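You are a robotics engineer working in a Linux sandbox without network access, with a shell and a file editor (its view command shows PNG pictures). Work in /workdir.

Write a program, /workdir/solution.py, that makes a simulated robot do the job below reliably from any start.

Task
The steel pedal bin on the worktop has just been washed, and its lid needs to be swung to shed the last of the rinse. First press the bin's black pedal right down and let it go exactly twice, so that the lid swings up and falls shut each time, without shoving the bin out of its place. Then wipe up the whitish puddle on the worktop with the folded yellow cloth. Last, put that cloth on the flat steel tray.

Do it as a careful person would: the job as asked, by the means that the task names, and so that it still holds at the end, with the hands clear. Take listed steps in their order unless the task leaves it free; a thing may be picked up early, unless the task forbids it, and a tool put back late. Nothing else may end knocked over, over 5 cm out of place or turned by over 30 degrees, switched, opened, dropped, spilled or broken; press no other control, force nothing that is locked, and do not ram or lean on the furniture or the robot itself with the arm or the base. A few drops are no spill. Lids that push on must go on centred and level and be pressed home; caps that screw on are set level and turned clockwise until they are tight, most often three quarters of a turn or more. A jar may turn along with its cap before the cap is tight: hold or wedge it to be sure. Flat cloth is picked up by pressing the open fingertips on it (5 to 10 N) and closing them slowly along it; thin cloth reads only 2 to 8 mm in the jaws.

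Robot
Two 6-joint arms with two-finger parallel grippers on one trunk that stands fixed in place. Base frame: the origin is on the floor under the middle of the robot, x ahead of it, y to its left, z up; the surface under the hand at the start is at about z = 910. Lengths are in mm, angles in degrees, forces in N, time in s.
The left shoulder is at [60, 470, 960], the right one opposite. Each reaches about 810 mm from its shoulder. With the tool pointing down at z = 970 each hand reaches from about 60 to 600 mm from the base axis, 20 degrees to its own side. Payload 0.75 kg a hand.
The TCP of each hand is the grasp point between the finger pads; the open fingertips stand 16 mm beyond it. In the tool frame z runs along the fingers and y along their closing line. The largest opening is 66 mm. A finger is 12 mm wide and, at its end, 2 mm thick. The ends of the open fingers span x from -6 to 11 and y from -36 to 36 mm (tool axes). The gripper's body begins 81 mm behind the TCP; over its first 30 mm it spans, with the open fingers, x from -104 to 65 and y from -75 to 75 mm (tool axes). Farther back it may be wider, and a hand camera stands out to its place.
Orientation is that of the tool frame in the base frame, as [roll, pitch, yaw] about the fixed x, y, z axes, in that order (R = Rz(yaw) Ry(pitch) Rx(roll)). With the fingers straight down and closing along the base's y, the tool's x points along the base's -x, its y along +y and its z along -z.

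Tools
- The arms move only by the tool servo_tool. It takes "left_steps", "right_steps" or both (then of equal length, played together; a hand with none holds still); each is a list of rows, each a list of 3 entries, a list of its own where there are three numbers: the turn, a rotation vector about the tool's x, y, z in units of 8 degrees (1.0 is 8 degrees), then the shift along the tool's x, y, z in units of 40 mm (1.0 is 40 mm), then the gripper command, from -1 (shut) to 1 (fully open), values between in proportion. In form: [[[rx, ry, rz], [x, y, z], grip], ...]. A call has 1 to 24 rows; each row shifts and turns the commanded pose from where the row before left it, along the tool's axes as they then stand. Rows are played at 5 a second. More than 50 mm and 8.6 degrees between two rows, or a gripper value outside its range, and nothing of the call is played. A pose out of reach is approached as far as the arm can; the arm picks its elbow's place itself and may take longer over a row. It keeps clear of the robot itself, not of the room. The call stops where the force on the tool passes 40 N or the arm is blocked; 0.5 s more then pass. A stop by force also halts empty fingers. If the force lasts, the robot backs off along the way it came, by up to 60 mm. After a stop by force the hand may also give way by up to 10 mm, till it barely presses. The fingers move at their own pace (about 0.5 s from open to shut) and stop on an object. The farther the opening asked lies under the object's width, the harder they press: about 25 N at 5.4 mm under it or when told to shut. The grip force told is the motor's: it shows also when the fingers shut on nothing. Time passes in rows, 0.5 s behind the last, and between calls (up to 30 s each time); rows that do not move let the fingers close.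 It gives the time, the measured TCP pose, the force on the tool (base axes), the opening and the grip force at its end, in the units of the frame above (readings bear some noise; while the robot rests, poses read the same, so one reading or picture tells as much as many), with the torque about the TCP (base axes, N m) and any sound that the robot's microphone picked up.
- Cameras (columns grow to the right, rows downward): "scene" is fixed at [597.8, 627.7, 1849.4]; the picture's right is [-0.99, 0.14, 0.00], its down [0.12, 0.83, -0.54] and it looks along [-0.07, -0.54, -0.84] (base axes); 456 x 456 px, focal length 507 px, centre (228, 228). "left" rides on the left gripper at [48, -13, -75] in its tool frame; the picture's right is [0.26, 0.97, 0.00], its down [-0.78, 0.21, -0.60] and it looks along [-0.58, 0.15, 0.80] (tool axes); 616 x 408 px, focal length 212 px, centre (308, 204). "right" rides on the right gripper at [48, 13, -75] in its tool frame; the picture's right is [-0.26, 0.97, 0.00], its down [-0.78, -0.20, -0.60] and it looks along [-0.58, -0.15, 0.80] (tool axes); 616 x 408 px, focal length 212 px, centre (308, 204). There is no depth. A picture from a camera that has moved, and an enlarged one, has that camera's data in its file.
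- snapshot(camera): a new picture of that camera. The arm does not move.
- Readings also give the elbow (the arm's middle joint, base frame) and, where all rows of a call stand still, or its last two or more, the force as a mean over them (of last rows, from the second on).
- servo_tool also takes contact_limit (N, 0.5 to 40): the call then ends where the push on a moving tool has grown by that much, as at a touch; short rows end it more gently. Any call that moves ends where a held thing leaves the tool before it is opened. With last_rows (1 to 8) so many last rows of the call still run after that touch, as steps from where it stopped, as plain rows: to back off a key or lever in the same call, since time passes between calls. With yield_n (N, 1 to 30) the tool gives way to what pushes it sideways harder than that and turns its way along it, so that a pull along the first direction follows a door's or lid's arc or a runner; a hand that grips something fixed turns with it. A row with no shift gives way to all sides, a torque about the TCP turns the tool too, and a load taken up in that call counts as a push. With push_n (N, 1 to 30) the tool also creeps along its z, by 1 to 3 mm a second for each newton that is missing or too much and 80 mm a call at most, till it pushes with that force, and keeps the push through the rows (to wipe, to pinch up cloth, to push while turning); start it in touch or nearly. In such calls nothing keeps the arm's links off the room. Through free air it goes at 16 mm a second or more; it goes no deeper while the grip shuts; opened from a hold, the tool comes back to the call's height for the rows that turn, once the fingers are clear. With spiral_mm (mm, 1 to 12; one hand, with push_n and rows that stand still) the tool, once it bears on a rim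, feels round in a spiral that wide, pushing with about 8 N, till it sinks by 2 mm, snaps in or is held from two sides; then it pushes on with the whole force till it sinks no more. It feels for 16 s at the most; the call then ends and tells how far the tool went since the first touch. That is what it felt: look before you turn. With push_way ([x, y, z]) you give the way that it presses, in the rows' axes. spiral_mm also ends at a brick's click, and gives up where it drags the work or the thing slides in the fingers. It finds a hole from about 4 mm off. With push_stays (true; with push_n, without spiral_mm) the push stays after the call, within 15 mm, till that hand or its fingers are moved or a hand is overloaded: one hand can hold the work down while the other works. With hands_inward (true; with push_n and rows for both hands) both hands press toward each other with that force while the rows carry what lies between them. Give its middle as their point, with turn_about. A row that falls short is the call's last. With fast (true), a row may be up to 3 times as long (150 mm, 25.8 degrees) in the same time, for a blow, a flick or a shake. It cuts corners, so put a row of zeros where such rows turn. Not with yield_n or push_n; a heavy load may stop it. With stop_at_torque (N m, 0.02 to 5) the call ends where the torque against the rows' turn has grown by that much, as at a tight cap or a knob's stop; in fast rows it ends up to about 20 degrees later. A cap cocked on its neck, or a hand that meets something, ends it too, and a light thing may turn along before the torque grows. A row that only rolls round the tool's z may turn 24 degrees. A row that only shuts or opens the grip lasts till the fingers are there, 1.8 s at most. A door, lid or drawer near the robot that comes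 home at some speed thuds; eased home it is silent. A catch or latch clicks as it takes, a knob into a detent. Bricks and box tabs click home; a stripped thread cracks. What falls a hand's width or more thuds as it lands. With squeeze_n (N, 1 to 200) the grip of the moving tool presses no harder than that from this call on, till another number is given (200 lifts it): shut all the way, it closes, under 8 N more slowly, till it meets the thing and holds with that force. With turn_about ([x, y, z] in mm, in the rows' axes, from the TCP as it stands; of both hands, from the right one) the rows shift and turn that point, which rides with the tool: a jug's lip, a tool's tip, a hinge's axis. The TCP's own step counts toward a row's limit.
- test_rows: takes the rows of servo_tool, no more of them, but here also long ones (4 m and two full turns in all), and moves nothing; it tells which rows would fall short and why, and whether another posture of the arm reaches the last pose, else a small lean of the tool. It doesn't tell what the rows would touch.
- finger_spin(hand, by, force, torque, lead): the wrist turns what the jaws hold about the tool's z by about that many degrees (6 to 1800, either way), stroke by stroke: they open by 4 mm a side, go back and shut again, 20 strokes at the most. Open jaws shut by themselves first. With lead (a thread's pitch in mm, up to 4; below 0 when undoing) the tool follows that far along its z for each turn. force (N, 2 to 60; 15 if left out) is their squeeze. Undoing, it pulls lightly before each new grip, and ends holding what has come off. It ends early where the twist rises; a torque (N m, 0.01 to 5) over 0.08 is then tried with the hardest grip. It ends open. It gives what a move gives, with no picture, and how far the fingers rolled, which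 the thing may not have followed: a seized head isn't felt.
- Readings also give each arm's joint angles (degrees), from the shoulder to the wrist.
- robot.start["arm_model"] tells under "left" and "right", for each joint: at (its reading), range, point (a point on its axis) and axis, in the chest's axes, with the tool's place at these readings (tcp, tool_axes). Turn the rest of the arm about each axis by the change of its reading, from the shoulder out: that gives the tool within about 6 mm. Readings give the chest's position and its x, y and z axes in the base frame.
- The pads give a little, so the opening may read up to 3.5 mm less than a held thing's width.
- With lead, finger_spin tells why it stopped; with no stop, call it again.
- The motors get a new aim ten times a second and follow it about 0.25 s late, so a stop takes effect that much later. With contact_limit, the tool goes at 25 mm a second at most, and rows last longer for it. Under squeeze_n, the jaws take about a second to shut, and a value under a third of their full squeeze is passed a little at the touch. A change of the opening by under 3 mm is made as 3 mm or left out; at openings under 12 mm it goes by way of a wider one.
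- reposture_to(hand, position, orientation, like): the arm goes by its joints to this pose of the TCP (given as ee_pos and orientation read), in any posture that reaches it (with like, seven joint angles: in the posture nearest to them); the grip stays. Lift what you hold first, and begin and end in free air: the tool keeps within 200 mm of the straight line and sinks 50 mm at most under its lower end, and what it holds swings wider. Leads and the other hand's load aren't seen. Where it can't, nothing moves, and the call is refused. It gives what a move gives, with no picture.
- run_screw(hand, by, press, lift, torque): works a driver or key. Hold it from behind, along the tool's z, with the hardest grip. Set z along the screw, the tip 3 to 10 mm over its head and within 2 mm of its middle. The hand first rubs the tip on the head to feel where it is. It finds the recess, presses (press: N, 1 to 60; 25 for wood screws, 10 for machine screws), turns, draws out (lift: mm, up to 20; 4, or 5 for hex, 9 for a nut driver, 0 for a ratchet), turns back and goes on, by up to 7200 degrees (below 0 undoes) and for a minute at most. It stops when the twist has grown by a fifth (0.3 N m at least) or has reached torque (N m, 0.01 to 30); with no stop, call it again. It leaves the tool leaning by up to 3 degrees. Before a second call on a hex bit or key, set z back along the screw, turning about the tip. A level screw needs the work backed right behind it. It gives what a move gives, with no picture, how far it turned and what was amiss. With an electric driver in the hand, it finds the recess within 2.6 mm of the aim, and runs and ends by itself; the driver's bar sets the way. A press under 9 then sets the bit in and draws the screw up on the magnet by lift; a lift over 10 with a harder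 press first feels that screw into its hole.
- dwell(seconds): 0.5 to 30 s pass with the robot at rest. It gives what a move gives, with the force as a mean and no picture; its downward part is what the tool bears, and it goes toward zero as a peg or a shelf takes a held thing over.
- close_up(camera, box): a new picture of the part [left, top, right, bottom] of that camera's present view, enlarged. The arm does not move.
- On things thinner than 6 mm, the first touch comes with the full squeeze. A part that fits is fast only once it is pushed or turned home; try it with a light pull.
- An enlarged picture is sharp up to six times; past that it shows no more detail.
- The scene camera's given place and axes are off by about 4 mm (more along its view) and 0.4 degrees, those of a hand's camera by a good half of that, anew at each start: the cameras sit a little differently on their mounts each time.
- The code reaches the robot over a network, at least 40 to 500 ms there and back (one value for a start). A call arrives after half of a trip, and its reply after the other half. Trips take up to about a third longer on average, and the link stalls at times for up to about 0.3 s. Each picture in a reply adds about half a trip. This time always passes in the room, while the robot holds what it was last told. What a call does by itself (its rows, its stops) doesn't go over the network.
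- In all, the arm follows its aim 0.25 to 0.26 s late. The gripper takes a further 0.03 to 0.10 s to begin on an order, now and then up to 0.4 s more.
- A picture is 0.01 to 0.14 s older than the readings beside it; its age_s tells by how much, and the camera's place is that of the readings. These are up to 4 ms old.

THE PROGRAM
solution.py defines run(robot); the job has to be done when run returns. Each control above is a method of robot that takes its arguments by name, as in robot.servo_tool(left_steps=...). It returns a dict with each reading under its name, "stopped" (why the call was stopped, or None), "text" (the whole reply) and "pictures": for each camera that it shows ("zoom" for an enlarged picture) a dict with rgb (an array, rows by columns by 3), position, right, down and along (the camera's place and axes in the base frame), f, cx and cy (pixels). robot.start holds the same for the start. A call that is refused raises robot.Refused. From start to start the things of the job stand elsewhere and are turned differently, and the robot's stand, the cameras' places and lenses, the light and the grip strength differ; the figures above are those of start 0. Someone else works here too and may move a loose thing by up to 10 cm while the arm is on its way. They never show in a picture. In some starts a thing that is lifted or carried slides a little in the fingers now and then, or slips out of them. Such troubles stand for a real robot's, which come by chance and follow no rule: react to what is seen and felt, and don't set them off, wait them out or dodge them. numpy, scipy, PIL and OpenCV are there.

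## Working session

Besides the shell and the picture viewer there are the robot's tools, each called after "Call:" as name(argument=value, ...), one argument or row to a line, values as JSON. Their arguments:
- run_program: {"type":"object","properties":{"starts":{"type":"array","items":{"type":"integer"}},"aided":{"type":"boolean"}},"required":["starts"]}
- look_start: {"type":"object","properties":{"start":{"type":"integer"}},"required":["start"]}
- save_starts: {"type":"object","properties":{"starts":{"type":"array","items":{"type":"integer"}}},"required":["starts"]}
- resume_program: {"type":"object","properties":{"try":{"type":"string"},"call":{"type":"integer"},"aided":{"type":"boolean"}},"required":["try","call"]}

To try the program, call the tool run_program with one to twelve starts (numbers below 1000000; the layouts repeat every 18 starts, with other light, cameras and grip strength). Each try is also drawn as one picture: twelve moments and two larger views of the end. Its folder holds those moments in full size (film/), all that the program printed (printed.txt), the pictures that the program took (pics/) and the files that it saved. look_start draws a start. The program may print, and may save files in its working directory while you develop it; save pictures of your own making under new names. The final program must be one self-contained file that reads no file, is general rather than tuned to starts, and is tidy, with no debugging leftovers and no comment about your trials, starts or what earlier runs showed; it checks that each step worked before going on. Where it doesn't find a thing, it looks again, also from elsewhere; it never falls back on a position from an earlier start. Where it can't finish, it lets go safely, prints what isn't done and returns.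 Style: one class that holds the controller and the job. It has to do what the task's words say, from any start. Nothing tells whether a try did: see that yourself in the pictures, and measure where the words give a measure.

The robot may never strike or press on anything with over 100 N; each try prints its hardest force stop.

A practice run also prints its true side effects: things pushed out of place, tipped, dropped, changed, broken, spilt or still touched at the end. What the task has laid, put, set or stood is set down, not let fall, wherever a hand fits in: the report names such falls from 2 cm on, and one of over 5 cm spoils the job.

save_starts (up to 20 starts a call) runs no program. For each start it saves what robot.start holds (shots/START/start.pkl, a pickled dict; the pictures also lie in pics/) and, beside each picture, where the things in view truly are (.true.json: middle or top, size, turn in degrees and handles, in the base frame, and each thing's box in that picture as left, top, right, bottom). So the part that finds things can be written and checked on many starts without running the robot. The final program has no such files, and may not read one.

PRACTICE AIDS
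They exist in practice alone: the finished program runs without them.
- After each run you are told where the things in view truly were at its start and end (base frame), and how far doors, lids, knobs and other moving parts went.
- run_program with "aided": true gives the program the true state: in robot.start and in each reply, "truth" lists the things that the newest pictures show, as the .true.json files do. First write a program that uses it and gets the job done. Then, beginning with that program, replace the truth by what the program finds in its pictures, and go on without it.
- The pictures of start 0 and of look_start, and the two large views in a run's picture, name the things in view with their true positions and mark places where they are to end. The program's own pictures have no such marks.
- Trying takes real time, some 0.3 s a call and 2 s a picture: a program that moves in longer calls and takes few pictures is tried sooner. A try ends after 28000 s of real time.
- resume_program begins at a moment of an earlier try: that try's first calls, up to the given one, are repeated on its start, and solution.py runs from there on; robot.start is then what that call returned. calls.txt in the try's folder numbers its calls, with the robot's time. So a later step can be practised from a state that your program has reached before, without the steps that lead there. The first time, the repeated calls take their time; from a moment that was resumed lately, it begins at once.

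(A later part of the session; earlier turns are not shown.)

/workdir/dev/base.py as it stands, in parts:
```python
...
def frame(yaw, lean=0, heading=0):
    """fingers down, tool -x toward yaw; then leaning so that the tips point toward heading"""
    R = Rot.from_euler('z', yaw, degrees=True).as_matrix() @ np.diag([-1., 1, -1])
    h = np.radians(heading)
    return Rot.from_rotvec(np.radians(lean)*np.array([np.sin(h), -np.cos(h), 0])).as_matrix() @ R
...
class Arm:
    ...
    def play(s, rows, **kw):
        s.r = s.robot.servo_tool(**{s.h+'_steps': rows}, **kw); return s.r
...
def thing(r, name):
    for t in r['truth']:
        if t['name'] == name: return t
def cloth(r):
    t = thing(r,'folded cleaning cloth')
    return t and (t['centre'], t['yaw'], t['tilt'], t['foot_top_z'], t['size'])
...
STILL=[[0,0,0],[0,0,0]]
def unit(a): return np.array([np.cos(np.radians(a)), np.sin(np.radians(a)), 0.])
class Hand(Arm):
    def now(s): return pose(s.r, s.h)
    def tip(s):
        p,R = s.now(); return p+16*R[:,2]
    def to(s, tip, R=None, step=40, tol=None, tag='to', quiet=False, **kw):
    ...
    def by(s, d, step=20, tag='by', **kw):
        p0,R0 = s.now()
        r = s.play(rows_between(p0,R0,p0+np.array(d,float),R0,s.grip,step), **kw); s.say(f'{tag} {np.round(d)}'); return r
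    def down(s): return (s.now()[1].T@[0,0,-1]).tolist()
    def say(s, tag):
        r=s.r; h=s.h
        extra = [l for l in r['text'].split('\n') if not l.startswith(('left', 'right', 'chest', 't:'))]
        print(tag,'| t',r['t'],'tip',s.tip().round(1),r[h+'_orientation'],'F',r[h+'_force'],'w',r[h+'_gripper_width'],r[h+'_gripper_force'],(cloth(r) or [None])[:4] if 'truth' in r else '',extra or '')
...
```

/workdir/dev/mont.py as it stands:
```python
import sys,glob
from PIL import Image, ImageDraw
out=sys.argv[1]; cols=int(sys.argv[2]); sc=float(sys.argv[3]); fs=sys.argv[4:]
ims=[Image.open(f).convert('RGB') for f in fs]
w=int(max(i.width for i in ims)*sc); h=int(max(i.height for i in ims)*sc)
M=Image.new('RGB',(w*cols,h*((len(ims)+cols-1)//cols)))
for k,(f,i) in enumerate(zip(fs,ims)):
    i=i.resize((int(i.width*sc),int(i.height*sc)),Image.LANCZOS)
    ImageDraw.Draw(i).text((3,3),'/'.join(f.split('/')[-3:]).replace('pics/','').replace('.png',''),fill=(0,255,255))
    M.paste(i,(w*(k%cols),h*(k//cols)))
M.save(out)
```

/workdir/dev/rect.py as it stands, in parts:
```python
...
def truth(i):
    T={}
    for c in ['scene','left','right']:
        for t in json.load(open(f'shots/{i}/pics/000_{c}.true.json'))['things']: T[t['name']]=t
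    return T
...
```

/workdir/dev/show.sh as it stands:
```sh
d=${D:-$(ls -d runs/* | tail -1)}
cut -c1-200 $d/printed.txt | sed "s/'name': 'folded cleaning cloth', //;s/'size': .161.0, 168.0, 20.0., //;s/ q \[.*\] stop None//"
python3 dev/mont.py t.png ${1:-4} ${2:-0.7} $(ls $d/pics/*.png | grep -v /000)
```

View /workdir/t.png

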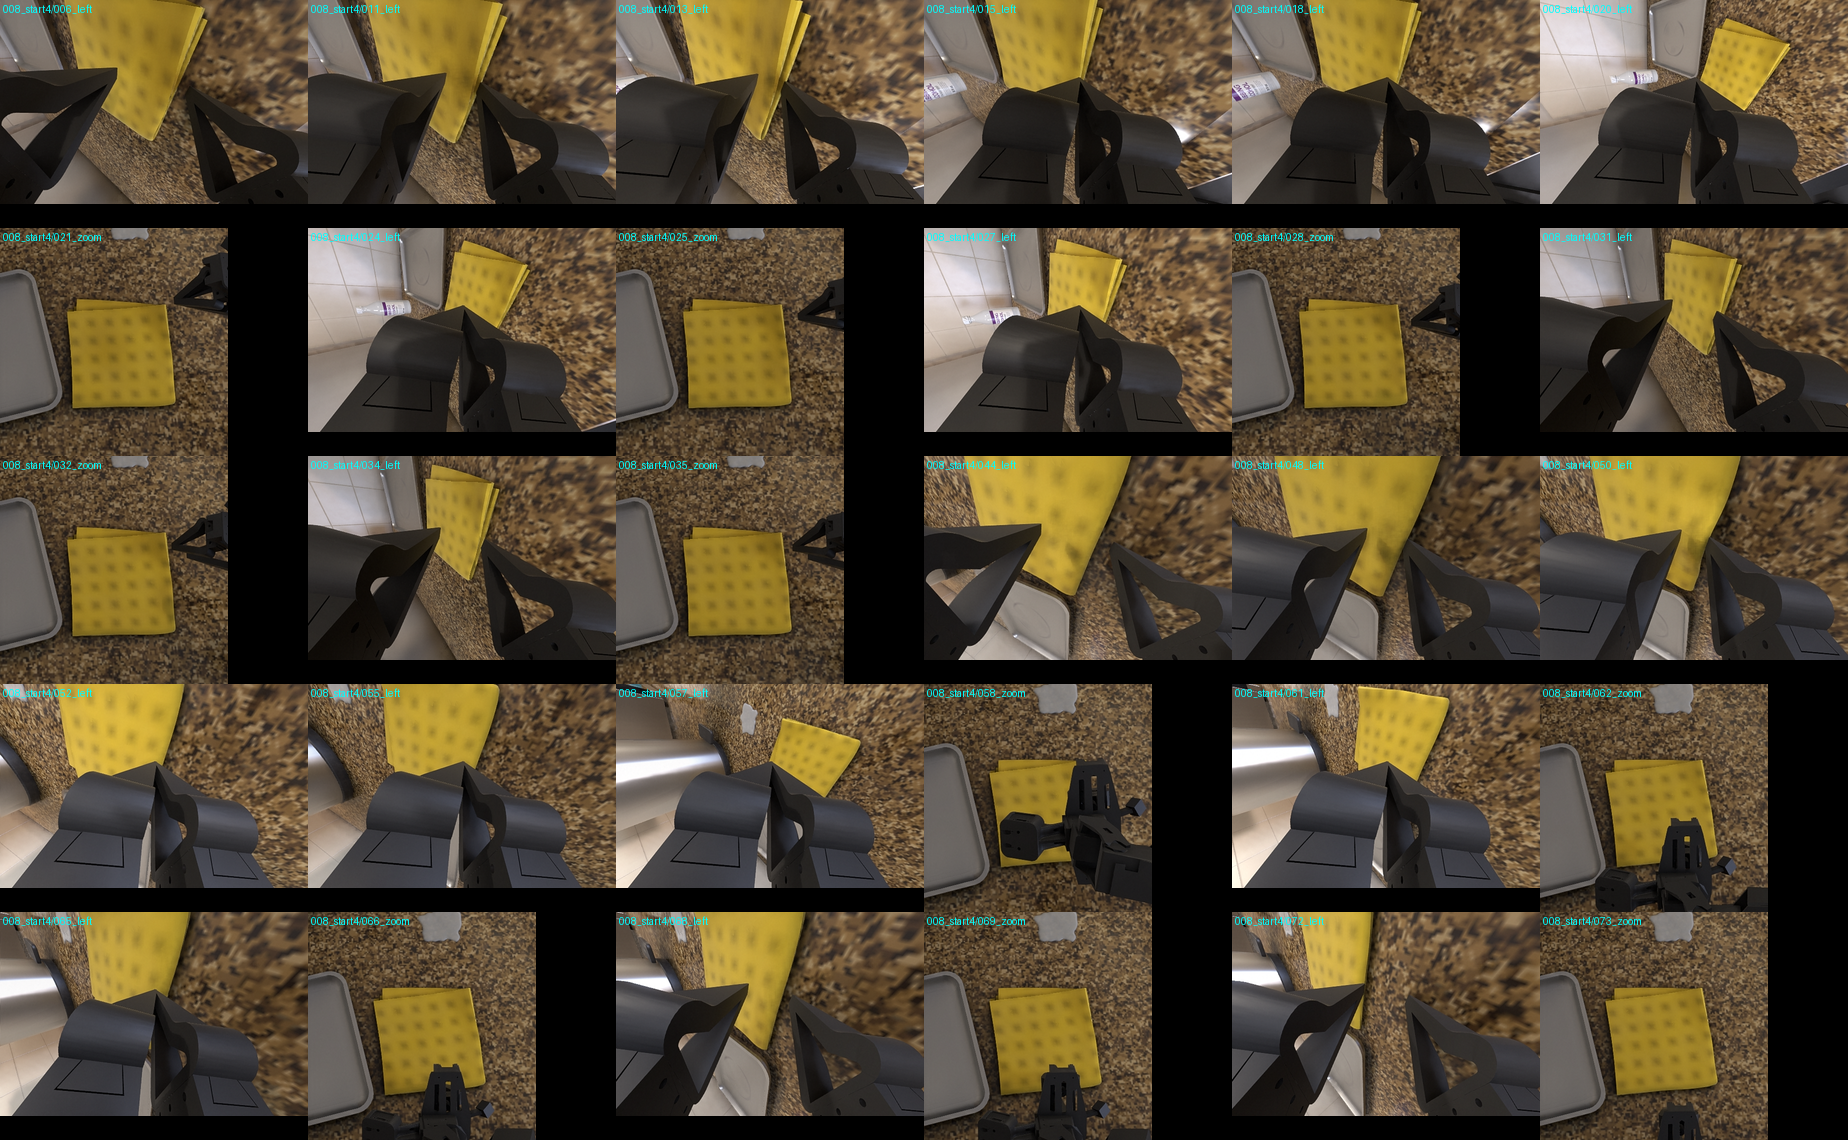

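```bash
cd /workdir; cat >> dev/base.py <<'EOF'
def wrist_angles(tip,R,S=np.array([60,470,960.])):
    W=np.asarray(tip)-216*R[:,2]; d=W-S; L=np.linalg.norm(d)
    az=np.arctan2(d[1],d[0]); el=np.arcsin(d[2]/L)
    b=np.arccos(np.clip((300**2+L*L-305.8**2)/(600*L),-1,1)); p=el-b
    h=unit(np.degrees(az)); f=h*np.cos(p)+[0,0,np.sin(p)]; s=np.cross([0,0,1],h); dn=np.cross(s,f)
    z=R[:,2]; q4=np.arctan2(z@s,z@dn); q5=np.arccos(z@f); s2=np.cos(q4)*s-np.sin(q4)*dn
    q6=np.arctan2(np.cross(s2,R[:,1])@z, s2@R[:,1])
    return L,np.degrees([q4,q5,q6])
def side_frame(tip,th,h):
    return min((frame(h+k,th,h) for k in (90,-90)), key=lambda R: abs(wrist_angles(tip,R)[1][2]))
def turn_to(L,tip,R):
    p0,R0=L.now(); a=wrist_angles(L.tip(),R0)[1][2]; b=wrist_angles(tip,R)[1][2]
    if abs(a-b)>150:
        t=np.asarray(tip,float); rad=np.degrees(np.arctan2(t[1]-470,t[0]-60)); L.to(t,frame(rad),quiet=True)
    return L.to(tip,R,quiet=True)
def drag_home(L,home):
    c=np.array(cloth(L.r)[0])
    if np.linalg.norm(c[:2]-home)<20: return
    rad=np.degrees(np.arctan2(c[1]-470,c[0]-60)); L.grip=-1
    turn_to(L,[c[0],c[1],990],frame(rad,15,rad)); L.to([c[0],c[1],942],quiet=True)
    kw=dict(push_n=6,push_way=L.down())
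    L.play([STILL+[-1]]*5,**kw)
    L.by([home[0]-c[0],home[1]-c[1],0],step=12,tag='drag',**kw)
    L.to(L.tip()+[0,0,80],quiet=True,tol=15)
EOF
cat dev/base.py > solution.py; cat >> solution.py <<'EOF'
def run(robot):
    L = Hand(robot,'left')
    for (k, th, sq) in [(0,20,200),(2,20,200),(1,20,200),(3,20,200),(0,17,200),(2,17,200),(0,23,200),(2,23,200)]:
        drag_home(L,np.array([390,240]))
        cl = thing(L.r,'folded cleaning cloth')
        c = np.array(cl['centre'])
        h = cl['yaw']+90*k+180
        print('===== side',k,'th',th,'sq',sq,'h',h%360)
        half = [80.5,84][k%2]
        mid = c+unit(h)*(-half-6+33*np.cos(np.radians(th)))
        R = side_frame([mid[0],mid[1],930],th,h)
        L.grip=1
        turn_to(L,[mid[0],mid[1],1020],R)
        L.to([mid[0],mid[1],955],R,tol=3,quiet=True)
        kw = dict(push_n=8, push_way=L.down())
        L.play([STILL+[1]]*10, squeeze_n=sq, **kw); L.say('push')
        L.play([STILL+[float(x)] for x in [.8,.6]], **kw); L.say('close')
        L.grip=-1
        L.play([STILL+[-1]],**kw); L.say('shut')
        robot.snapshot(camera='left')
        L.by([0,0,80],step=10); robot.snapshot(camera='left')
        if L.r['left_gripper_width']>5:
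            L.to([mid[0],mid[1],950],step=15,quiet=True)
        L.grip=1
        L.play([STILL+[1]]*2)
        L.by(-unit(h)*30+[0,0,10]); L.to(L.tip()+[0,0,80],quiet=True)
EOF
```

```text
(no output)
```

Call:
run_program(
  starts=[8],
  aided=true,
)

```text
start 8: the program ran to its end; ended at 168 s after 114 calls; force stops 0; side effects: none; picture: runs/009_start8/film.png
truly, at the start (base frame, mm): pedal middle [550.0, -150.0, 949.0], turned to -0.0 degrees (shut 0.0, open 6.0); folded cleaning cloth middle [404.0, 372.0, 920.0], turned 171.0 degrees; steel serving tray middle [773.0, 237.0, 919.0], turned 61.0 degrees; microwave door middle [527.0, -914.0, 1064.0], turned to 0.0 degrees (shut 0.0, open 100.0); cutlery drawer middle [553.0, -776.0, 757.0], slid to 0.0 (shut 0.0, open 360.0)
truly, at the end (base frame, mm): pedal middle [550.0, -150.0, 949.0], turned to -0.0 degrees (shut 0.0, open 6.0); folded cleaning cloth middle [379.0, 229.0, 920.0], turned 170.0 degrees; steel serving tray middle [773.0, 237.0, 919.0], turned 61.0 degrees; microwave door middle [527.0, -914.0, 1064.0], turned to 0.0 degrees (shut 0.0, open 100.0); cutlery drawer middle [553.0, -776.0, 757.0], slid to 0.0 (shut 0.0, open 360.0); pedal bin middle [700.0, -150.0, 1082.0], turned -90.0 degrees; rubbing alcohol bottle middle [828.0, 460.0, 1009.0], turned -95.0 degrees; rubbing alcohol bottle cap middle [828.0, 460.0, 1103.0], turned -95.0 degrees
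truly, parts that move: pedal turns from 0 (shut) to 6 (open) degrees: -0 at the start, -0 to -0 on the way, -0 at the end; microwave door turns from 0 (shut) to 100 (open) degrees: 0 at the start, 0 to 0 on the way, 0 at the end; cutlery drawer slides from 0 (shut) to 360 (open) mm: 0 at the start, 0 to 0 on the way, 0 at the end
169.0, 38, [905.0, 998.0]) 
by [-30.   5.  10.] | t 103.5 tip [304.  250.3 966.2] [163.9, -0.7, 81.1] F [10.3, -9.9, 0.5] w 65.7 0.1 ([388.0, 235.0, 920.0], 169.0, 0, [909.0, 931.0]) 
===== side 2 th 17 sq 200 h 169.0
push | t 111.3 tip [442.4 225.3 923.2] [-163.0, -0.3, 79.1] F [4.0, -1.9, 6.0] w 65.7 0.2 ([388.0, 235.0, 920.0], 169.0, 0, [909.0, 931.0]) 
close | t 112.6 tip [442.1 225.1 922.6] [-163.0, -0.1, 79.1] F [16.7, -8.8, 16.0] w 54.0 3.9 ([390.0, 235.0, 921.0], 169.0, 3, [908.0, 934.0]) 
shut | t 118.2 tip [442.5 225.3 925.7] [-163.2, -0.1, 79.0] F [8.4, -3.9, 13.0] w 41.2 32.9 ([385.0, 236.0, 922.0], 169.0, 0, [908.0, 937.0]) 
by [ 0  0 80] | t 120.4 tip [441.4 226.9 998.6] [-162.4, -0.6, 78.9] F [-21.6, 12.8, -9.0] w 21.3 33.1 ([386.0, 239.0, 956.0], 170.0, 47, [901.0, 1011.0]) 
by [29. -6. 10.] | t 125.0 tip [470.7 216.  960.7] [-162.7, -0.4, 79.5] F [-23.5, 12.6, -6.3] w 65.9 0.1 ([382.0, 231.0, 920.0], 171.0, 0, [909.0, 931.0]) 
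===== side 0 th 23 sq 200 h 351.0
push | t 132.1 tip [325.7 238.2 923.7] [156.5, -0.1, 80.4] F [-0.8, -1.5, 13.4] w 65.9 0.0 ([382.0, 231.0, 920.0], 171.0, 0, [909.0, 931.0]) 
close | t 133.2 tip [326.4 237.8 921. ] [156.5, 0.2, 80.3] F [-2.0, 0.2, 12.3] w 52.9 0.6 ([382.0, 231.0, 920.0], 171.0, 0, [909.0, 931.0]) 
shut | t 138.8 tip [327.9 237.5 921.7] [156.1, 0.3, 80.2] F [-0.8, -1.2, 9.7] w 39.1 32.9 ([389.0, 229.0, 921.0], 170.0, 0, [909.0, 934.0]) 
by [ 0  0 80] | t 141.0 tip [325.6 239.6 983.2] [158.5, -1.2, 80.5] F [1.1, -1.8, -10.0] w 25.1 33.0 ([386.0, 227.0, 951.0], 170.0, 41, [904.0, 998.0]) 
by [-30.   5.  10.] | t 145.2 tip [301.4 241.3 965.6] [157.8, -0.8, 80.8] F [10.4, -11.1, 0.7] w 65.9 0.1 ([384.0, 229.0, 920.0], 169.0, 0, [909.0, 931.0]) 
===== side 2 th 23 sq 200 h 169.0
push | t 153.3 tip [438.9 217.1 926.5] [-157.5, 0.2, 78.7] F [19.4, -10.8, 3.2] w 65.9 0.1 ([384.0, 229.0, 920.0], 169.0, 0, [909.0, 931.0]) 
close | t 154.4 tip [438.7 216.9 924. ] [-157.5, 0.3, 78.7] F [17.5, -10.5, 3.2] w 53.1 0.2 ([384.0, 229.0, 920.0], 169.0, 0, [909.0, 931.0]) 
shut | t 160.0 tip [438.8 217.4 929.8] [-158.1, 0.7, 78.7] F [7.4, -3.2, 4.6] w 28.8 32.8 ([376.0, 231.0, 924.0], 169.0, 0, [906.0, 942.0]) 
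by [ 0  0 80] | t 162.2 tip [ 437.7  219.1 1012. ] [-158.7, 0.5, 78.7] F [-24.5, 14.7, -10.1] w 20.9 33.0 ([388.0, 234.0, 959.0], 170.0, 54, [896.0, 1022.0]) 
by [29. -6. 10.] | t 166.8 tip [467.9 210.  961.4] [-158.8, 0.6, 78.4] F [-28.1, 14.7, -8.2] w 65.8 0.0 ([379.0, 229.0, 920.0], 170.0, 0, [909.0, 931.0])
```

```bash
cd /workdir; sh dev/show.sh 4 0.6 | grep -v '^by \[.* 10\.\]' | sed 's/ F \[[^]]*\]//'
```

```text
drag [ -14. -132.    0.] | t 7.1 tip [395.2 245.  932.9] [-179.8, 16.7, 164.6] w 0.0 25.9 ([394.0, 246.0, 920.0], 173.0, 0, [909.0, 931.0]) 
===== side 0 th 20 sq 200 h 353.0
push | t 16.0 tip [338.3 252.  922. ] [159.8, -0.2, 83.0] w 65.9 0.0 ([393.0, 245.0, 920.0], 173.0, 0, [909.0, 931.0]) 
close | t 17.0 tip [338.1 251.9 920.5] [160.0, -0.2, 83.1] w 53.1 0.2 ([394.0, 245.0, 920.0], 173.0, 0, [909.0, 931.0]) 
shut | t 22.5 tip [339.8 251.5 923.2] [159.2, 0.0, 83.1] w 39.9 32.6 ([400.0, 243.0, 922.0], 172.0, 0, [908.0, 936.0]) 
by [ 0  0 80] | t 24.8 tip [337.3 253.  983.6] [161.7, -1.5, 83.2] w 24.4 32.8 ([398.0, 241.0, 951.0], 172.0, 40, [904.0, 999.0]) 
===== side 2 th 20 sq 200 h 171.0
push | t 36.8 tip [452.3 232.  929.2] [-160.7, 0.4, 81.1] w 65.9 0.1 ([397.0, 241.0, 920.0], 171.0, 0, [909.0, 931.0]) 
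close | t 37.9 tip [452.2 232.1 927. ] [-160.7, 0.3, 81.1] w 53.1 0.0 ([397.0, 241.0, 920.0], 171.0, 0, [909.0, 931.0]) 
shut | t 38.9 tip [452.5 232.3 930.5] [-161.2, 0.5, 81.1] w 0.0 25.6 ([381.0, 243.0, 920.0], 171.0, 0, [909.0, 931.0]) 
by [ 0  0 80] | t 41.2 tip [ 451.   234.3 1007. ] [-161.3, 0.3, 81.1] w 0.0 25.8 ([380.0, 243.0, 920.0], 171.0, 0, [909.0, 931.0]) 
===== side 1 th 20 sq 200 h 81.0
push | t 53.0 tip [370.2 184.5 921.3] [159.8, -0.4, 170.9] w 65.2 0.0 ([380.0, 243.0, 920.0], 171.0, 0, [909.0, 931.0]) 
close | t 54.1 tip [369.9 183.8 919.2] [160.0, -0.2, 170.8] w 52.6 0.8 ([380.0, 243.0, 920.0], 171.0, 0, [909.0, 931.0]) 
shut | t 59.7 tip [370.6 184.6 920.9] [159.7, 0.1, 170.6] w 44.2 33.3 ([381.0, 245.0, 921.0], 171.0, 0, [909.0, 933.0]) 
by [ 0  0 80] | t 61.9 tip [369.1 185.  978.4] [158.2, -2.5, 170.9] w 23.8 33.1 ([380.0, 247.0, 949.0], 171.0, 31, [905.0, 993.0]) 
===== side 3 th 20 sq 200 h 261.0
push | t 73.5 tip [396.9 303.1 924.8] [-160.3, 0.4, 171.0] w 65.9 0.1 ([384.0, 246.0, 920.0], 171.0, 0, [909.0, 931.0]) 
close | t 74.6 tip [396.5 302.  923.8] [-160.0, 0.3, 171.0] w 53.2 0.7 ([384.0, 246.0, 920.0], 171.0, 0, [909.0, 931.0]) 
shut | t 80.2 tip [398.2 301.4 925.5] [-159.5, 0.9, 171.3] w 43.7 33.1 ([384.0, 242.0, 921.0], 170.0, 0, [909.0, 934.0]) 
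by [ 0  0 80] | t 82.4 tip [396.1 303.  984.4] [-160.4, -2.1, 171.0] w 21.8 33.4 ([383.0, 243.0, 950.0], 171.0, 30, [906.0, 995.0]) 
===== side 0 th 17 sq 200 h 351.0
push | t 94.8 tip [328.5 249.7 921.7] [162.8, 0.2, 80.8] w 65.9 0.0 ([383.0, 241.0, 920.0], 171.0, 0, [909.0, 931.0]) 
close | t 96.0 tip [330.2 249.  921.1] [162.4, 0.3, 80.9] w 54.6 9.9 ([384.0, 239.0, 920.0], 170.0, 0, [909.0, 931.0]) 
shut | t 96.7 tip [330.4 248.9 922.4] [162.2, 0.4, 80.9] w 46.6 33.2 ([387.0, 238.0, 921.0], 170.0, 0, [909.0, 933.0]) 
by [ 0  0 80] | t 99.0 tip [327.6 251.7 982.8] [164.8, -1.5, 80.9] w 22.7 33.4 ([388.0, 237.0, 952.0], 169.0, 38, [905.0, 998.0]) 
===== side 2 th 17 sq 200 h 169.0
push | t 111.3 tip [442.4 225.3 923.2] [-163.0, -0.3, 79.1] w 65.7 0.2 ([388.0, 235.0, 920.0], 169.0, 0, [909.0, 931.0]) 
close | t 112.6 tip [442.1 225.1 922.6] [-163.0, -0.1, 79.1] w 54.0 3.9 ([390.0, 235.0, 921.0], 169.0, 3, [908.0, 934.0]) 
shut | t 118.2 tip [442.5 225.3 925.7] [-163.2, -0.1, 79.0] w 41.2 32.9 ([385.0, 236.0, 922.0], 169.0, 0, [908.0, 937.0]) 
by [ 0  0 80] | t 120.4 tip [441.4 226.9 998.6] [-162.4, -0.6, 78.9] w 21.3 33.1 ([386.0, 239.0, 956.0], 170.0, 47, [901.0, 1011.0]) 
===== side 0 th 23 sq 200 h 351.0
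push | t 132.1 tip [325.7 238.2 923.7] [156.5, -0.1, 80.4] w 65.9 0.0 ([382.0, 231.0, 920.0], 171.0, 0, [909.0, 931.0]) 
close | t 133.2 tip [326.4 237.8 921. ] [156.5, 0.2, 80.3] w 52.9 0.6 ([382.0, 231.0, 920.0], 171.0, 0, [909.0, 931.0]) 
shut | t 138.8 tip [327.9 237.5 921.7] [156.1, 0.3, 80.2] w 39.1 32.9 ([389.0, 229.0, 921.0], 170.0, 0, [909.0, 934.0]) 
by [ 0  0 80] | t 141.0 tip [325.6 239.6 983.2] [158.5, -1.2, 80.5] w 25.1 33.0 ([386.0, 227.0, 951.0], 170.0, 41, [904.0, 998.0]) 
===== side 2 th 23 sq 200 h 169.0
push | t 153.3 tip [438.9 217.1 926.5] [-157.5, 0.2, 78.7] w 65.9 0.1 ([384.0, 229.0, 920.0], 169.0, 0, [909.0, 931.0]) 
close | t 154.4 tip [438.7 216.9 924. ] [-157.5, 0.3, 78.7] w 53.1 0.2 ([384.0, 229.0, 920.0], 169.0, 0, [909.0, 931.0]) 
shut | t 160.0 tip [438.8 217.4 929.8] [-158.1, 0.7, 78.7] w 28.8 32.8 ([376.0, 231.0, 924.0], 169.0, 0, [906.0, 942.0]) 
by [ 0  0 80] | t 162.2 tip [ 437.7  219.1 1012. ] [-158.7, 0.5, 78.7] w 20.9 33.0 ([388.0, 234.0, 959.0], 170.0, 54, [896.0, 1022.0]) 
```

View /workdir/t.png

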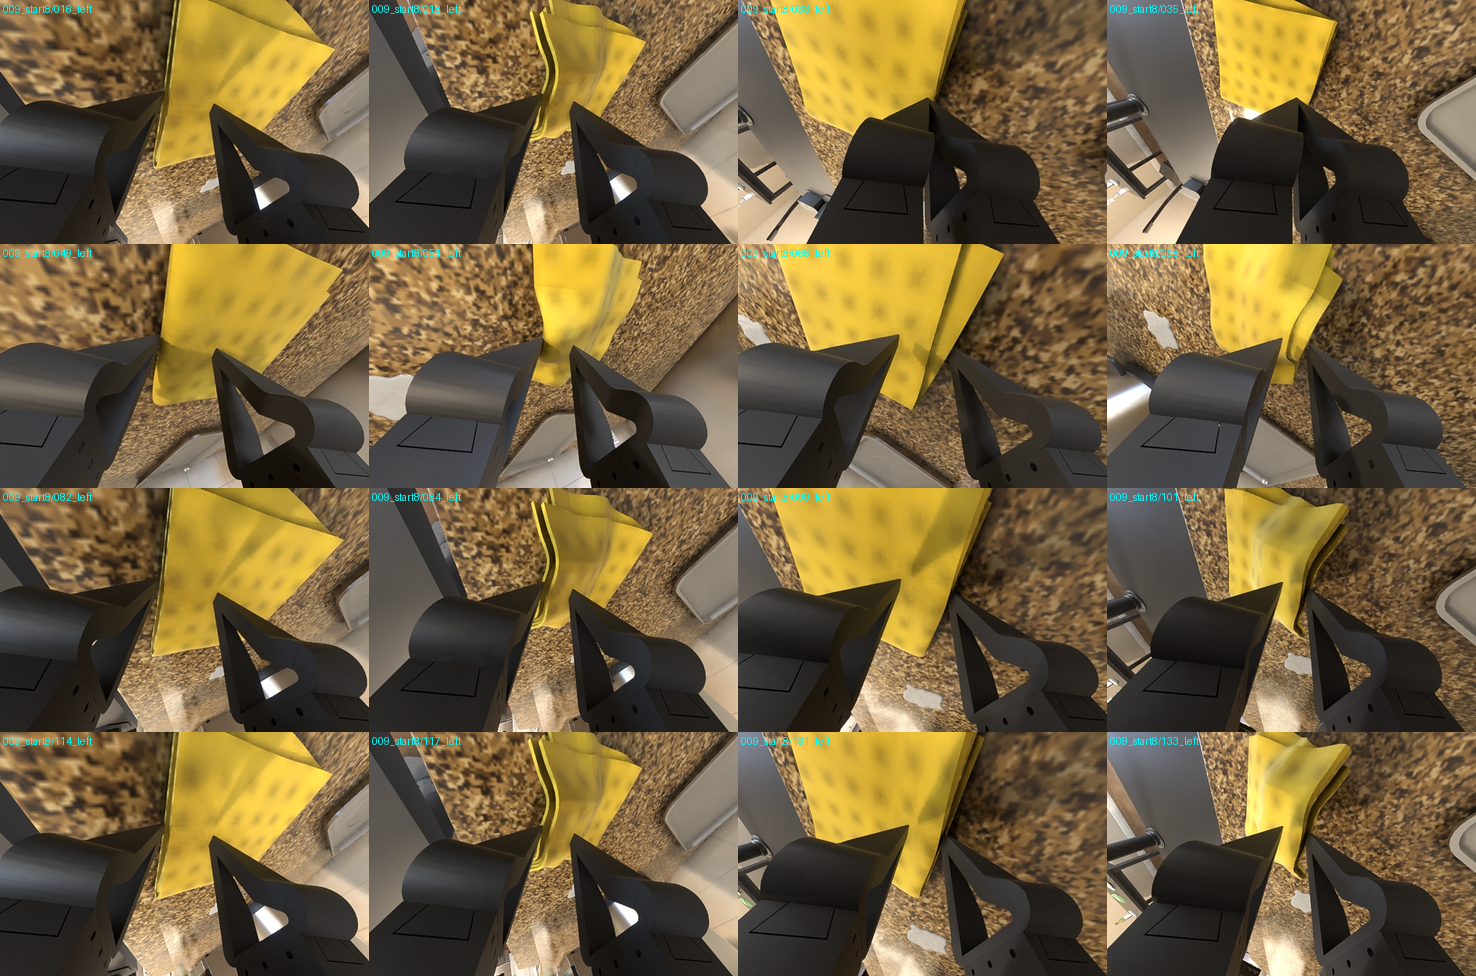

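```bash
cd /workdir && ls . dev runs && cat dev/base.py && cat dev/rect.py && cat dev/show.sh dev/mont.py
```

```text
.:
dev
l0.png
l1.png
m0.png
m1.png
pics
runs
shots
solution.py
start0
t.png

dev:
base.py
mont.py
rect.py
show.sh

runs:
002_start0
003_start0
004_start0
005_start0
006_start0
007_start2
008_start4
009_start8
import time, pickle
import numpy as np
import cv2
from scipy.spatial.transform import Rotation as Rot

def rpy(o): return Rot.from_euler('xyz', o, degrees=True).as_matrix()
def pose(r, h): return np.array(r[h+'_ee_pos'], float), rpy(r[h+'_orientation'])
def frame(yaw, lean=0, heading=0):
    """fingers down, tool -x toward yaw; then leaning so that the tips point toward heading"""
    R = Rot.from_euler('z', yaw, degrees=True).as_matrix() @ np.diag([-1., 1, -1])
    h = np.radians(heading)
    return Rot.from_rotvec(np.radians(lean)*np.array([np.sin(h), -np.cos(h), 0])).as_matrix() @ R
def rows_between(p0, R0, p1, R1, grip, step=40., turn=8., n=None):
    rv = Rot.from_matrix(R0.T @ R1).as_rotvec()
    if n is None:
        n = max(1, int(np.ceil(np.linalg.norm(p1-p0)/step)), int(np.ceil(np.degrees(np.linalg.norm(rv))/turn)))
    rows = []; R = R0
    for i in range(n):
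        rows.append([(np.degrees(rv)/n/8).tolist(), (R.T @ (p1-p0)/n/40).tolist(), grip])
        R = R @ Rot.from_rotvec(rv/n).as_matrix()
    return rows
def brief(r, h, tag=''):
    print(tag, 't', r['t'], r[h+'_ee_pos'], r[h+'_orientation'], 'F', r[h+'_force'], 'w', r[h+'_gripper_width'], r[h+'_gripper_force'], 'q', r[h+'_joint angles'], 'stop', r['stopped'])
class Arm:
    def __init__(s, robot, h, p=None, R=None, grip=1):
        s.robot, s.h, s.grip = robot, h, grip
        s.p, s.R = pose(robot.start, h)
        if p is not None: s.p, s.R = np.array(p, float), R
        s.r = robot.start
    def play(s, rows, **kw):
        s.r = s.robot.servo_tool(**{s.h+'_steps': rows}, **kw); return s.r
    def go(s, p, R=None, step=40, tag='go', n=None, **kw):
        p = np.array(p, float); R = s.R if R is None else R
        rows = rows_between(s.p, s.R, p, R, s.grip, step, n=n)
        for i in range(0, len(rows), 24):
            r = s.play(rows[i:i+24], **kw)
        s.p, s.R = p, R
        brief(r, s.h, f'{tag} {p.round(1)}')
        extra = [l for l in r['text'].split('\n') if not l.startswith(('left', 'right', 'chest', 't:'))]
        if extra: print('    ', extra)
        return r
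def thing(r, name):
    for t in r['truth']:
        if t['name'] == name: return t
def cloth(r):
    t = thing(r,'folded cleaning cloth')
    return t and (t['centre'], t['yaw'], t['tilt'], t['foot_top_z'], t['size'])
def proj(pic, P):
    d = np.asarray(P,float)-pic['position']; z = d@pic['along']
    return np.stack([pic['cx']+pic['f']*(d@pic['right'])/z, pic['cy']+pic['f']*(d@pic['down'])/z],-1)
STILL=[[0,0,0],[0,0,0]]
def unit(a): return np.array([np.cos(np.radians(a)), np.sin(np.radians(a)), 0.])
class Hand(Arm):
    def now(s): return pose(s.r, s.h)
    def tip(s):
        p,R = s.now(); return p+16*R[:,2]
    def to(s, tip, R=None, step=40, tol=None, tag='to', quiet=False, **kw):
        tip=np.array(tip,float)
        for k in range(3):
            p0,R0 = s.now(); R = R0 if R is None else R
            rows = rows_between(p0,R0,tip-16*R[:,2],R,s.grip,step)
            for i in range(0,len(rows),24): r = s.play(rows[i:i+24], **kw)
            if tol is None or np.linalg.norm(s.tip()-tip)<tol: break
        if not quiet: s.say(f'{tag} {tip.round()}')
        return r
    def by(s, d, step=20, tag='by', **kw):
        p0,R0 = s.now()
        r = s.play(rows_between(p0,R0,p0+np.array(d,float),R0,s.grip,step), **kw); s.say(f'{tag} {np.round(d)}'); return r
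    def down(s): return (s.now()[1].T@[0,0,-1]).tolist()
    def say(s, tag):
        r=s.r; h=s.h
        extra = [l for l in r['text'].split('\n') if not l.startswith(('left', 'right', 'chest', 't:'))]
        print(tag,'| t',r['t'],'tip',s.tip().round(1),r[h+'_orientation'],'F',r[h+'_force'],'w',r[h+'_gripper_width'],r[h+'_gripper_force'],(cloth(r) or [None])[:4] if 'truth' in r else '',extra or '')
np.set_printoptions(suppress=True, linewidth=200)
def wrist_angles(tip,R,S=np.array([60,470,960.])):
    W=np.asarray(tip)-216*R[:,2]; d=W-S; L=np.linalg.norm(d)
    az=np.arctan2(d[1],d[0]); el=np.arcsin(d[2]/L)
    b=np.arccos(np.clip((300**2+L*L-305.8**2)/(600*L),-1,1)); p=el-b
    h=unit(np.degrees(az)); f=h*np.cos(p)+[0,0,np.sin(p)]; s=np.cross([0,0,1],h); dn=np.cross(s,f)
    z=R[:,2]; q4=np.arctan2(z@s,z@dn); q5=np.arccos(z@f); s2=np.cos(q4)*s-np.sin(q4)*dn
    q6=np.arctan2(np.cross(s2,R[:,1])@z, s2@R[:,1])
    return L,np.degrees([q4,q5,q6])
def side_frame(tip,th,h):
    return min((frame(h+k,th,h) for k in (90,-90)), key=lambda R: abs(wrist_angles(tip,R)[1][2]))
def turn_to(L,tip,R):
    p0,R0=L.now(); a=wrist_angles(L.tip(),R0)[1][2]; b=wrist_angles(tip,R)[1][2]
    if abs(a-b)>150:
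        t=np.asarray(tip,float); rad=np.degrees(np.arctan2(t[1]-470,t[0]-60)); L.to(t,frame(rad),quiet=True)
    return L.to(tip,R,quiet=True)
def drag_home(L,home):
    c=np.array(cloth(L.r)[0])
    if np.linalg.norm(c[:2]-home)<20: return
    rad=np.degrees(np.arctan2(c[1]-470,c[0]-60)); L.grip=-1
    turn_to(L,[c[0],c[1],990],frame(rad,15,rad)); L.to([c[0],c[1],942],quiet=True)
    kw=dict(push_n=6,push_way=L.down())
    L.play([STILL+[-1]]*5,**kw)
    L.by([home[0]-c[0],home[1]-c[1],0],step=12,tag='drag',**kw)
    L.to(L.tip()+[0,0,80],quiet=True,tol=15)
import pickle,json,numpy as np,cv2,sys
sys.path.insert(0,'dev')
from base import *
def load(i): return pickle.load(open(f'shots/{i}/start.pkl','rb'))
def truth(i):
    T={}
    for c in ['scene','left','right']:
        for t in json.load(open(f'shots/{i}/pics/000_{c}.true.json'))['things']: T[t['name']]=t
    return T
def rect(pic,z=910,x0=150,x1=1050,y0=-500,y1=700,s=3.):
    X,Y=np.meshgrid(np.arange(x1,x0,-s),np.arange(y1,y0,-s),indexing='ij')
    uv=proj(pic,np.stack([X,Y,np.full_like(X,z)],-1)).astype(np.float32)
    return cv2.remap(pic['rgb'],uv[...,0]-.5,uv[...,1]-.5,cv2.INTER_LINEAR)
if __name__=='__main__':
    ims=[]
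    for i in range(18):
        s=load(i); im=rect(s['pictures']['scene'])
        for x in range(200,1050,100): cv2.line(im,(0,int((1050-x)/3)),(8,int((1050-x)/3)),(0,255,255))
        for y in range(-400,700,100): cv2.line(im,(int((700-y)/3),292),(int((700-y)/3),300),(0,255,255) if y else (255,0,0))
        cv2.putText(im,str(i),(12,20),0,.7,(0,255,255),2)
        ims.append(im)
    ims+= [ims[0]*0]*2
    cv2.imwrite('t.png',np.vstack([np.hstack(ims[k:k+4]) for k in range(0,20,4)])[...,::-1])
d=${D:-$(ls -d runs/* | tail -1)}
cut -c1-200 $d/printed.txt | sed "s/'name': 'folded cleaning cloth', //;s/'size': .161.0, 168.0, 20.0., //;s/ q \[.*\] stop None//"
python3 dev/mont.py t.png ${1:-4} ${2:-0.7} $(ls $d/pics/*.png | grep -v /000)
import sys,glob
from PIL import Image, ImageDraw
out=sys.argv[1]; cols=int(sys.argv[2]); sc=float(sys.argv[3]); fs=sys.argv[4:]
ims=[Image.open(f).convert('RGB') for f in fs]
w=int(max(i.width for i in ims)*sc); h=int(max(i.height for i in ims)*sc)
M=Image.new('RGB',(w*cols,h*((len(ims)+cols-1)//cols)))
for k,(f,i) in enumerate(zip(fs,ims)):
    i=i.resize((int(i.width*sc),int(i.height*sc)),Image.LANCZOS)
    ImageDraw.Draw(i).text((3,3),'/'.join(f.split('/')[-3:]).replace('pics/','').replace('.png',''),fill=(0,255,255))
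    M.paste(i,(w*(k%cols),h*(k//cols)))
M.save(out)
```

```bash
cd /workdir && diff solution.py dev/base.py | head -120; cat shots/0/pics/000_scene.true.json; cat shots/0/pics/000_scene.json
```

```text
99,124d98
< def run(robot):
<     L = Hand(robot,'left')
<     for (k, th, sq) in [(0,20,200),(2,20,200),(1,20,200),(3,20,200),(0,17,200),(2,17,200),(0,23,200),(2,23,200)]:
<         drag_home(L,np.array([390,240]))
<         cl = thing(L.r,'folded cleaning cloth')
<         c = np.array(cl['centre'])
<         h = cl['yaw']+90*k+180
<         print('===== side',k,'th',th,'sq',sq,'h',h%360)
<         half = [80.5,84][k%2]
<         mid = c+unit(h)*(-half-6+33*np.cos(np.radians(th)))
<         R = side_frame([mid[0],mid[1],930],th,h)
<         L.grip=1
<         turn_to(L,[mid[0],mid[1],1020],R)
<         L.to([mid[0],mid[1],955],R,tol=3,quiet=True)
<         kw = dict(push_n=8, push_way=L.down())
<         L.play([STILL+[1]]*10, squeeze_n=sq, **kw); L.say('push')
<         L.play([STILL+[float(x)] for x in [.8,.6]], **kw); L.say('close')
<         L.grip=-1
<         L.play([STILL+[-1]],**kw); L.say('shut')
<         robot.snapshot(camera='left')
<         L.by([0,0,80],step=10); robot.snapshot(camera='left')
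<         if L.r['left_gripper_width']>5:
<             L.to([mid[0],mid[1],950],step=15,quiet=True)
<         L.grip=1
<         L.play([STILL+[1]]*2)
<         L.by(-unit(h)*30+[0,0,10]); L.to(L.tip()+[0,0,80],quiet=True)
{"time_s": 0.0, "things": [{"name": "pedal", "centre": [550.0, -150.0, 949.0], "handles": [[547.0, -150.0, 954.0]], "moves": "turns", "axis": [0.0, -1.0, 0.0], "pivot": [795.0, -150.0, 946.0], "now": -0.0, "shut_open": [0.0, 6.0], "box": [190, 147, 215, 181]}, {"name": "folded cleaning cloth", "centre": [476.0, 197.0, 920.0], "size": [161.0, 168.0, 20.0], "yaw": -95.0, "tilt": 0, "foot_top_z": [909.0, 931.0], "box": [215, 264, 298, 341]}, {"name": "steel serving tray", "centre": [747.0, 191.0, 919.0], "size": [220.0, 320.0, 18.0], "yaw": -169.0, "tilt": 0, "foot_top_z": [910.0, 928.0], "box": [53, 234, 197, 410]}, {"name": "microwave door", "centre": [528.0, -913.0, 1064.0], "moves": "turns", "axis": [0.0, 0.0, -1.0], "pivot": [525.0, -692.0, 910.0], "now": 0.0, "shut_open": [0.0, 100.0], "box": [183, 0, 195, 30]}, {"name": "cutlery drawer", "centre": [553.0, -776.0, 757.0], "handles": [[345.0, -776.0, 772.0]], "moves": "slides", "axis": [-1.0, 0.0, 0.0], "now": 0.0, "shut_open": [0.0, 360.0]}]}{"position": [597.8, 627.7, 1849.4], "right": [-0.9904, 0.1382, 0.0], "down": [0.1161, 0.8319, -0.5426], "along": [-0.075, -0.5374, -0.84], "f": 506.7, "cx": 228.0, "cy": 228.0, "age_s": 0.053}
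```

View /workdir/start0/pics/000_scene.png

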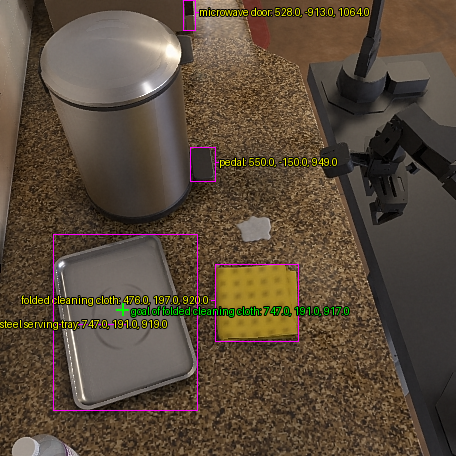

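```bash
cd /workdir && python3 dev/rect.py && python3 -c "
import sys; sys.path.insert(0,'dev')
from rect import *
for i in range(18):
    T=truth(i); c=T.get('folded cleaning cloth'); t=T.get('steel serving tray'); p=T.get('pedal')
    print(i,'pedal',p and p['centre'][:2],'cloth',c and (c['centre'][:2],c['yaw']),'tray',t and (t['centre'][:2],t['yaw']), [k for k in T if k not in ('folded cleaning cloth','steel serving tray','pedal','microwave door','cutlery drawer')])
"
```

```text
0 pedal [550.0, -150.0] cloth ([476.0, 197.0], -95.0) tray ([747.0, 191.0], -169.0) []
1 pedal [550.0, -150.0] cloth ([403.0, 472.0], 57.0) tray ([725.0, 248.0], 175.0) ['towel drawer']
2 pedal [550.0, -200.0] cloth ([476.0, 196.0], -168.0) tray ([760.0, 236.0], 90.0) ['towel drawer']
3 pedal [550.0, -150.0] cloth ([349.0, 312.0], -45.0) tray ([694.0, 225.0], 77.0) []
4 pedal [550.0, -150.0] cloth ([455.0, 241.0], -2.0) tray ([756.0, 249.0], -77.0) []
5 pedal [550.0, -200.0] cloth ([403.0, 357.0], 145.0) tray ([769.0, 223.0], -84.0) ['towel drawer']
6 pedal [600.0, -300.0] cloth ([391.0, 216.0], 24.0) tray ([726.0, 161.0], -24.0) ['towel drawer']
7 pedal [550.0, -150.0] cloth ([394.0, 301.0], -86.0) tray ([711.0, 205.0], -5.0) ['towel drawer']
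8 pedal [550.0, -150.0] cloth ([404.0, 372.0], 171.0) tray ([773.0, 237.0], 61.0) []
9 pedal [550.0, -200.0] cloth ([399.0, 177.0], 157.0) tray ([777.0, 233.0], -155.0) []
10 pedal [550.0, -150.0] cloth ([354.0, 327.0], 56.0) tray ([766.0, 241.0], -5.0) []
11 pedal [550.0, -150.0] cloth ([473.0, 288.0], 123.0) tray ([836.0, 288.0], 88.0) ['towel drawer']
12 pedal [550.0, -150.0] cloth ([372.0, 419.0], -109.0) tray ([775.0, 397.0], 95.0) []
13 pedal [550.0, -100.0] cloth ([376.0, 260.0], -41.0) tray ([777.0, 293.0], 21.0) []
14 pedal [550.0, -250.0] cloth ([346.0, 251.0], 97.0) tray ([707.0, 206.0], 122.0) ['towel drawer']
15 pedal [550.0, -150.0] cloth ([329.0, 342.0], -105.0) tray ([649.0, 326.0], 170.0) ['towel drawer']
16 pedal [550.0, -150.0] cloth ([461.0, 230.0], 152.0) tray ([792.0, 289.0], -162.0) ['towel drawer']
17 pedal [550.0, -200.0] cloth ([407.0, 271.0], -107.0) tray ([736.0, 291.0], -92.0) ['towel drawer']
```

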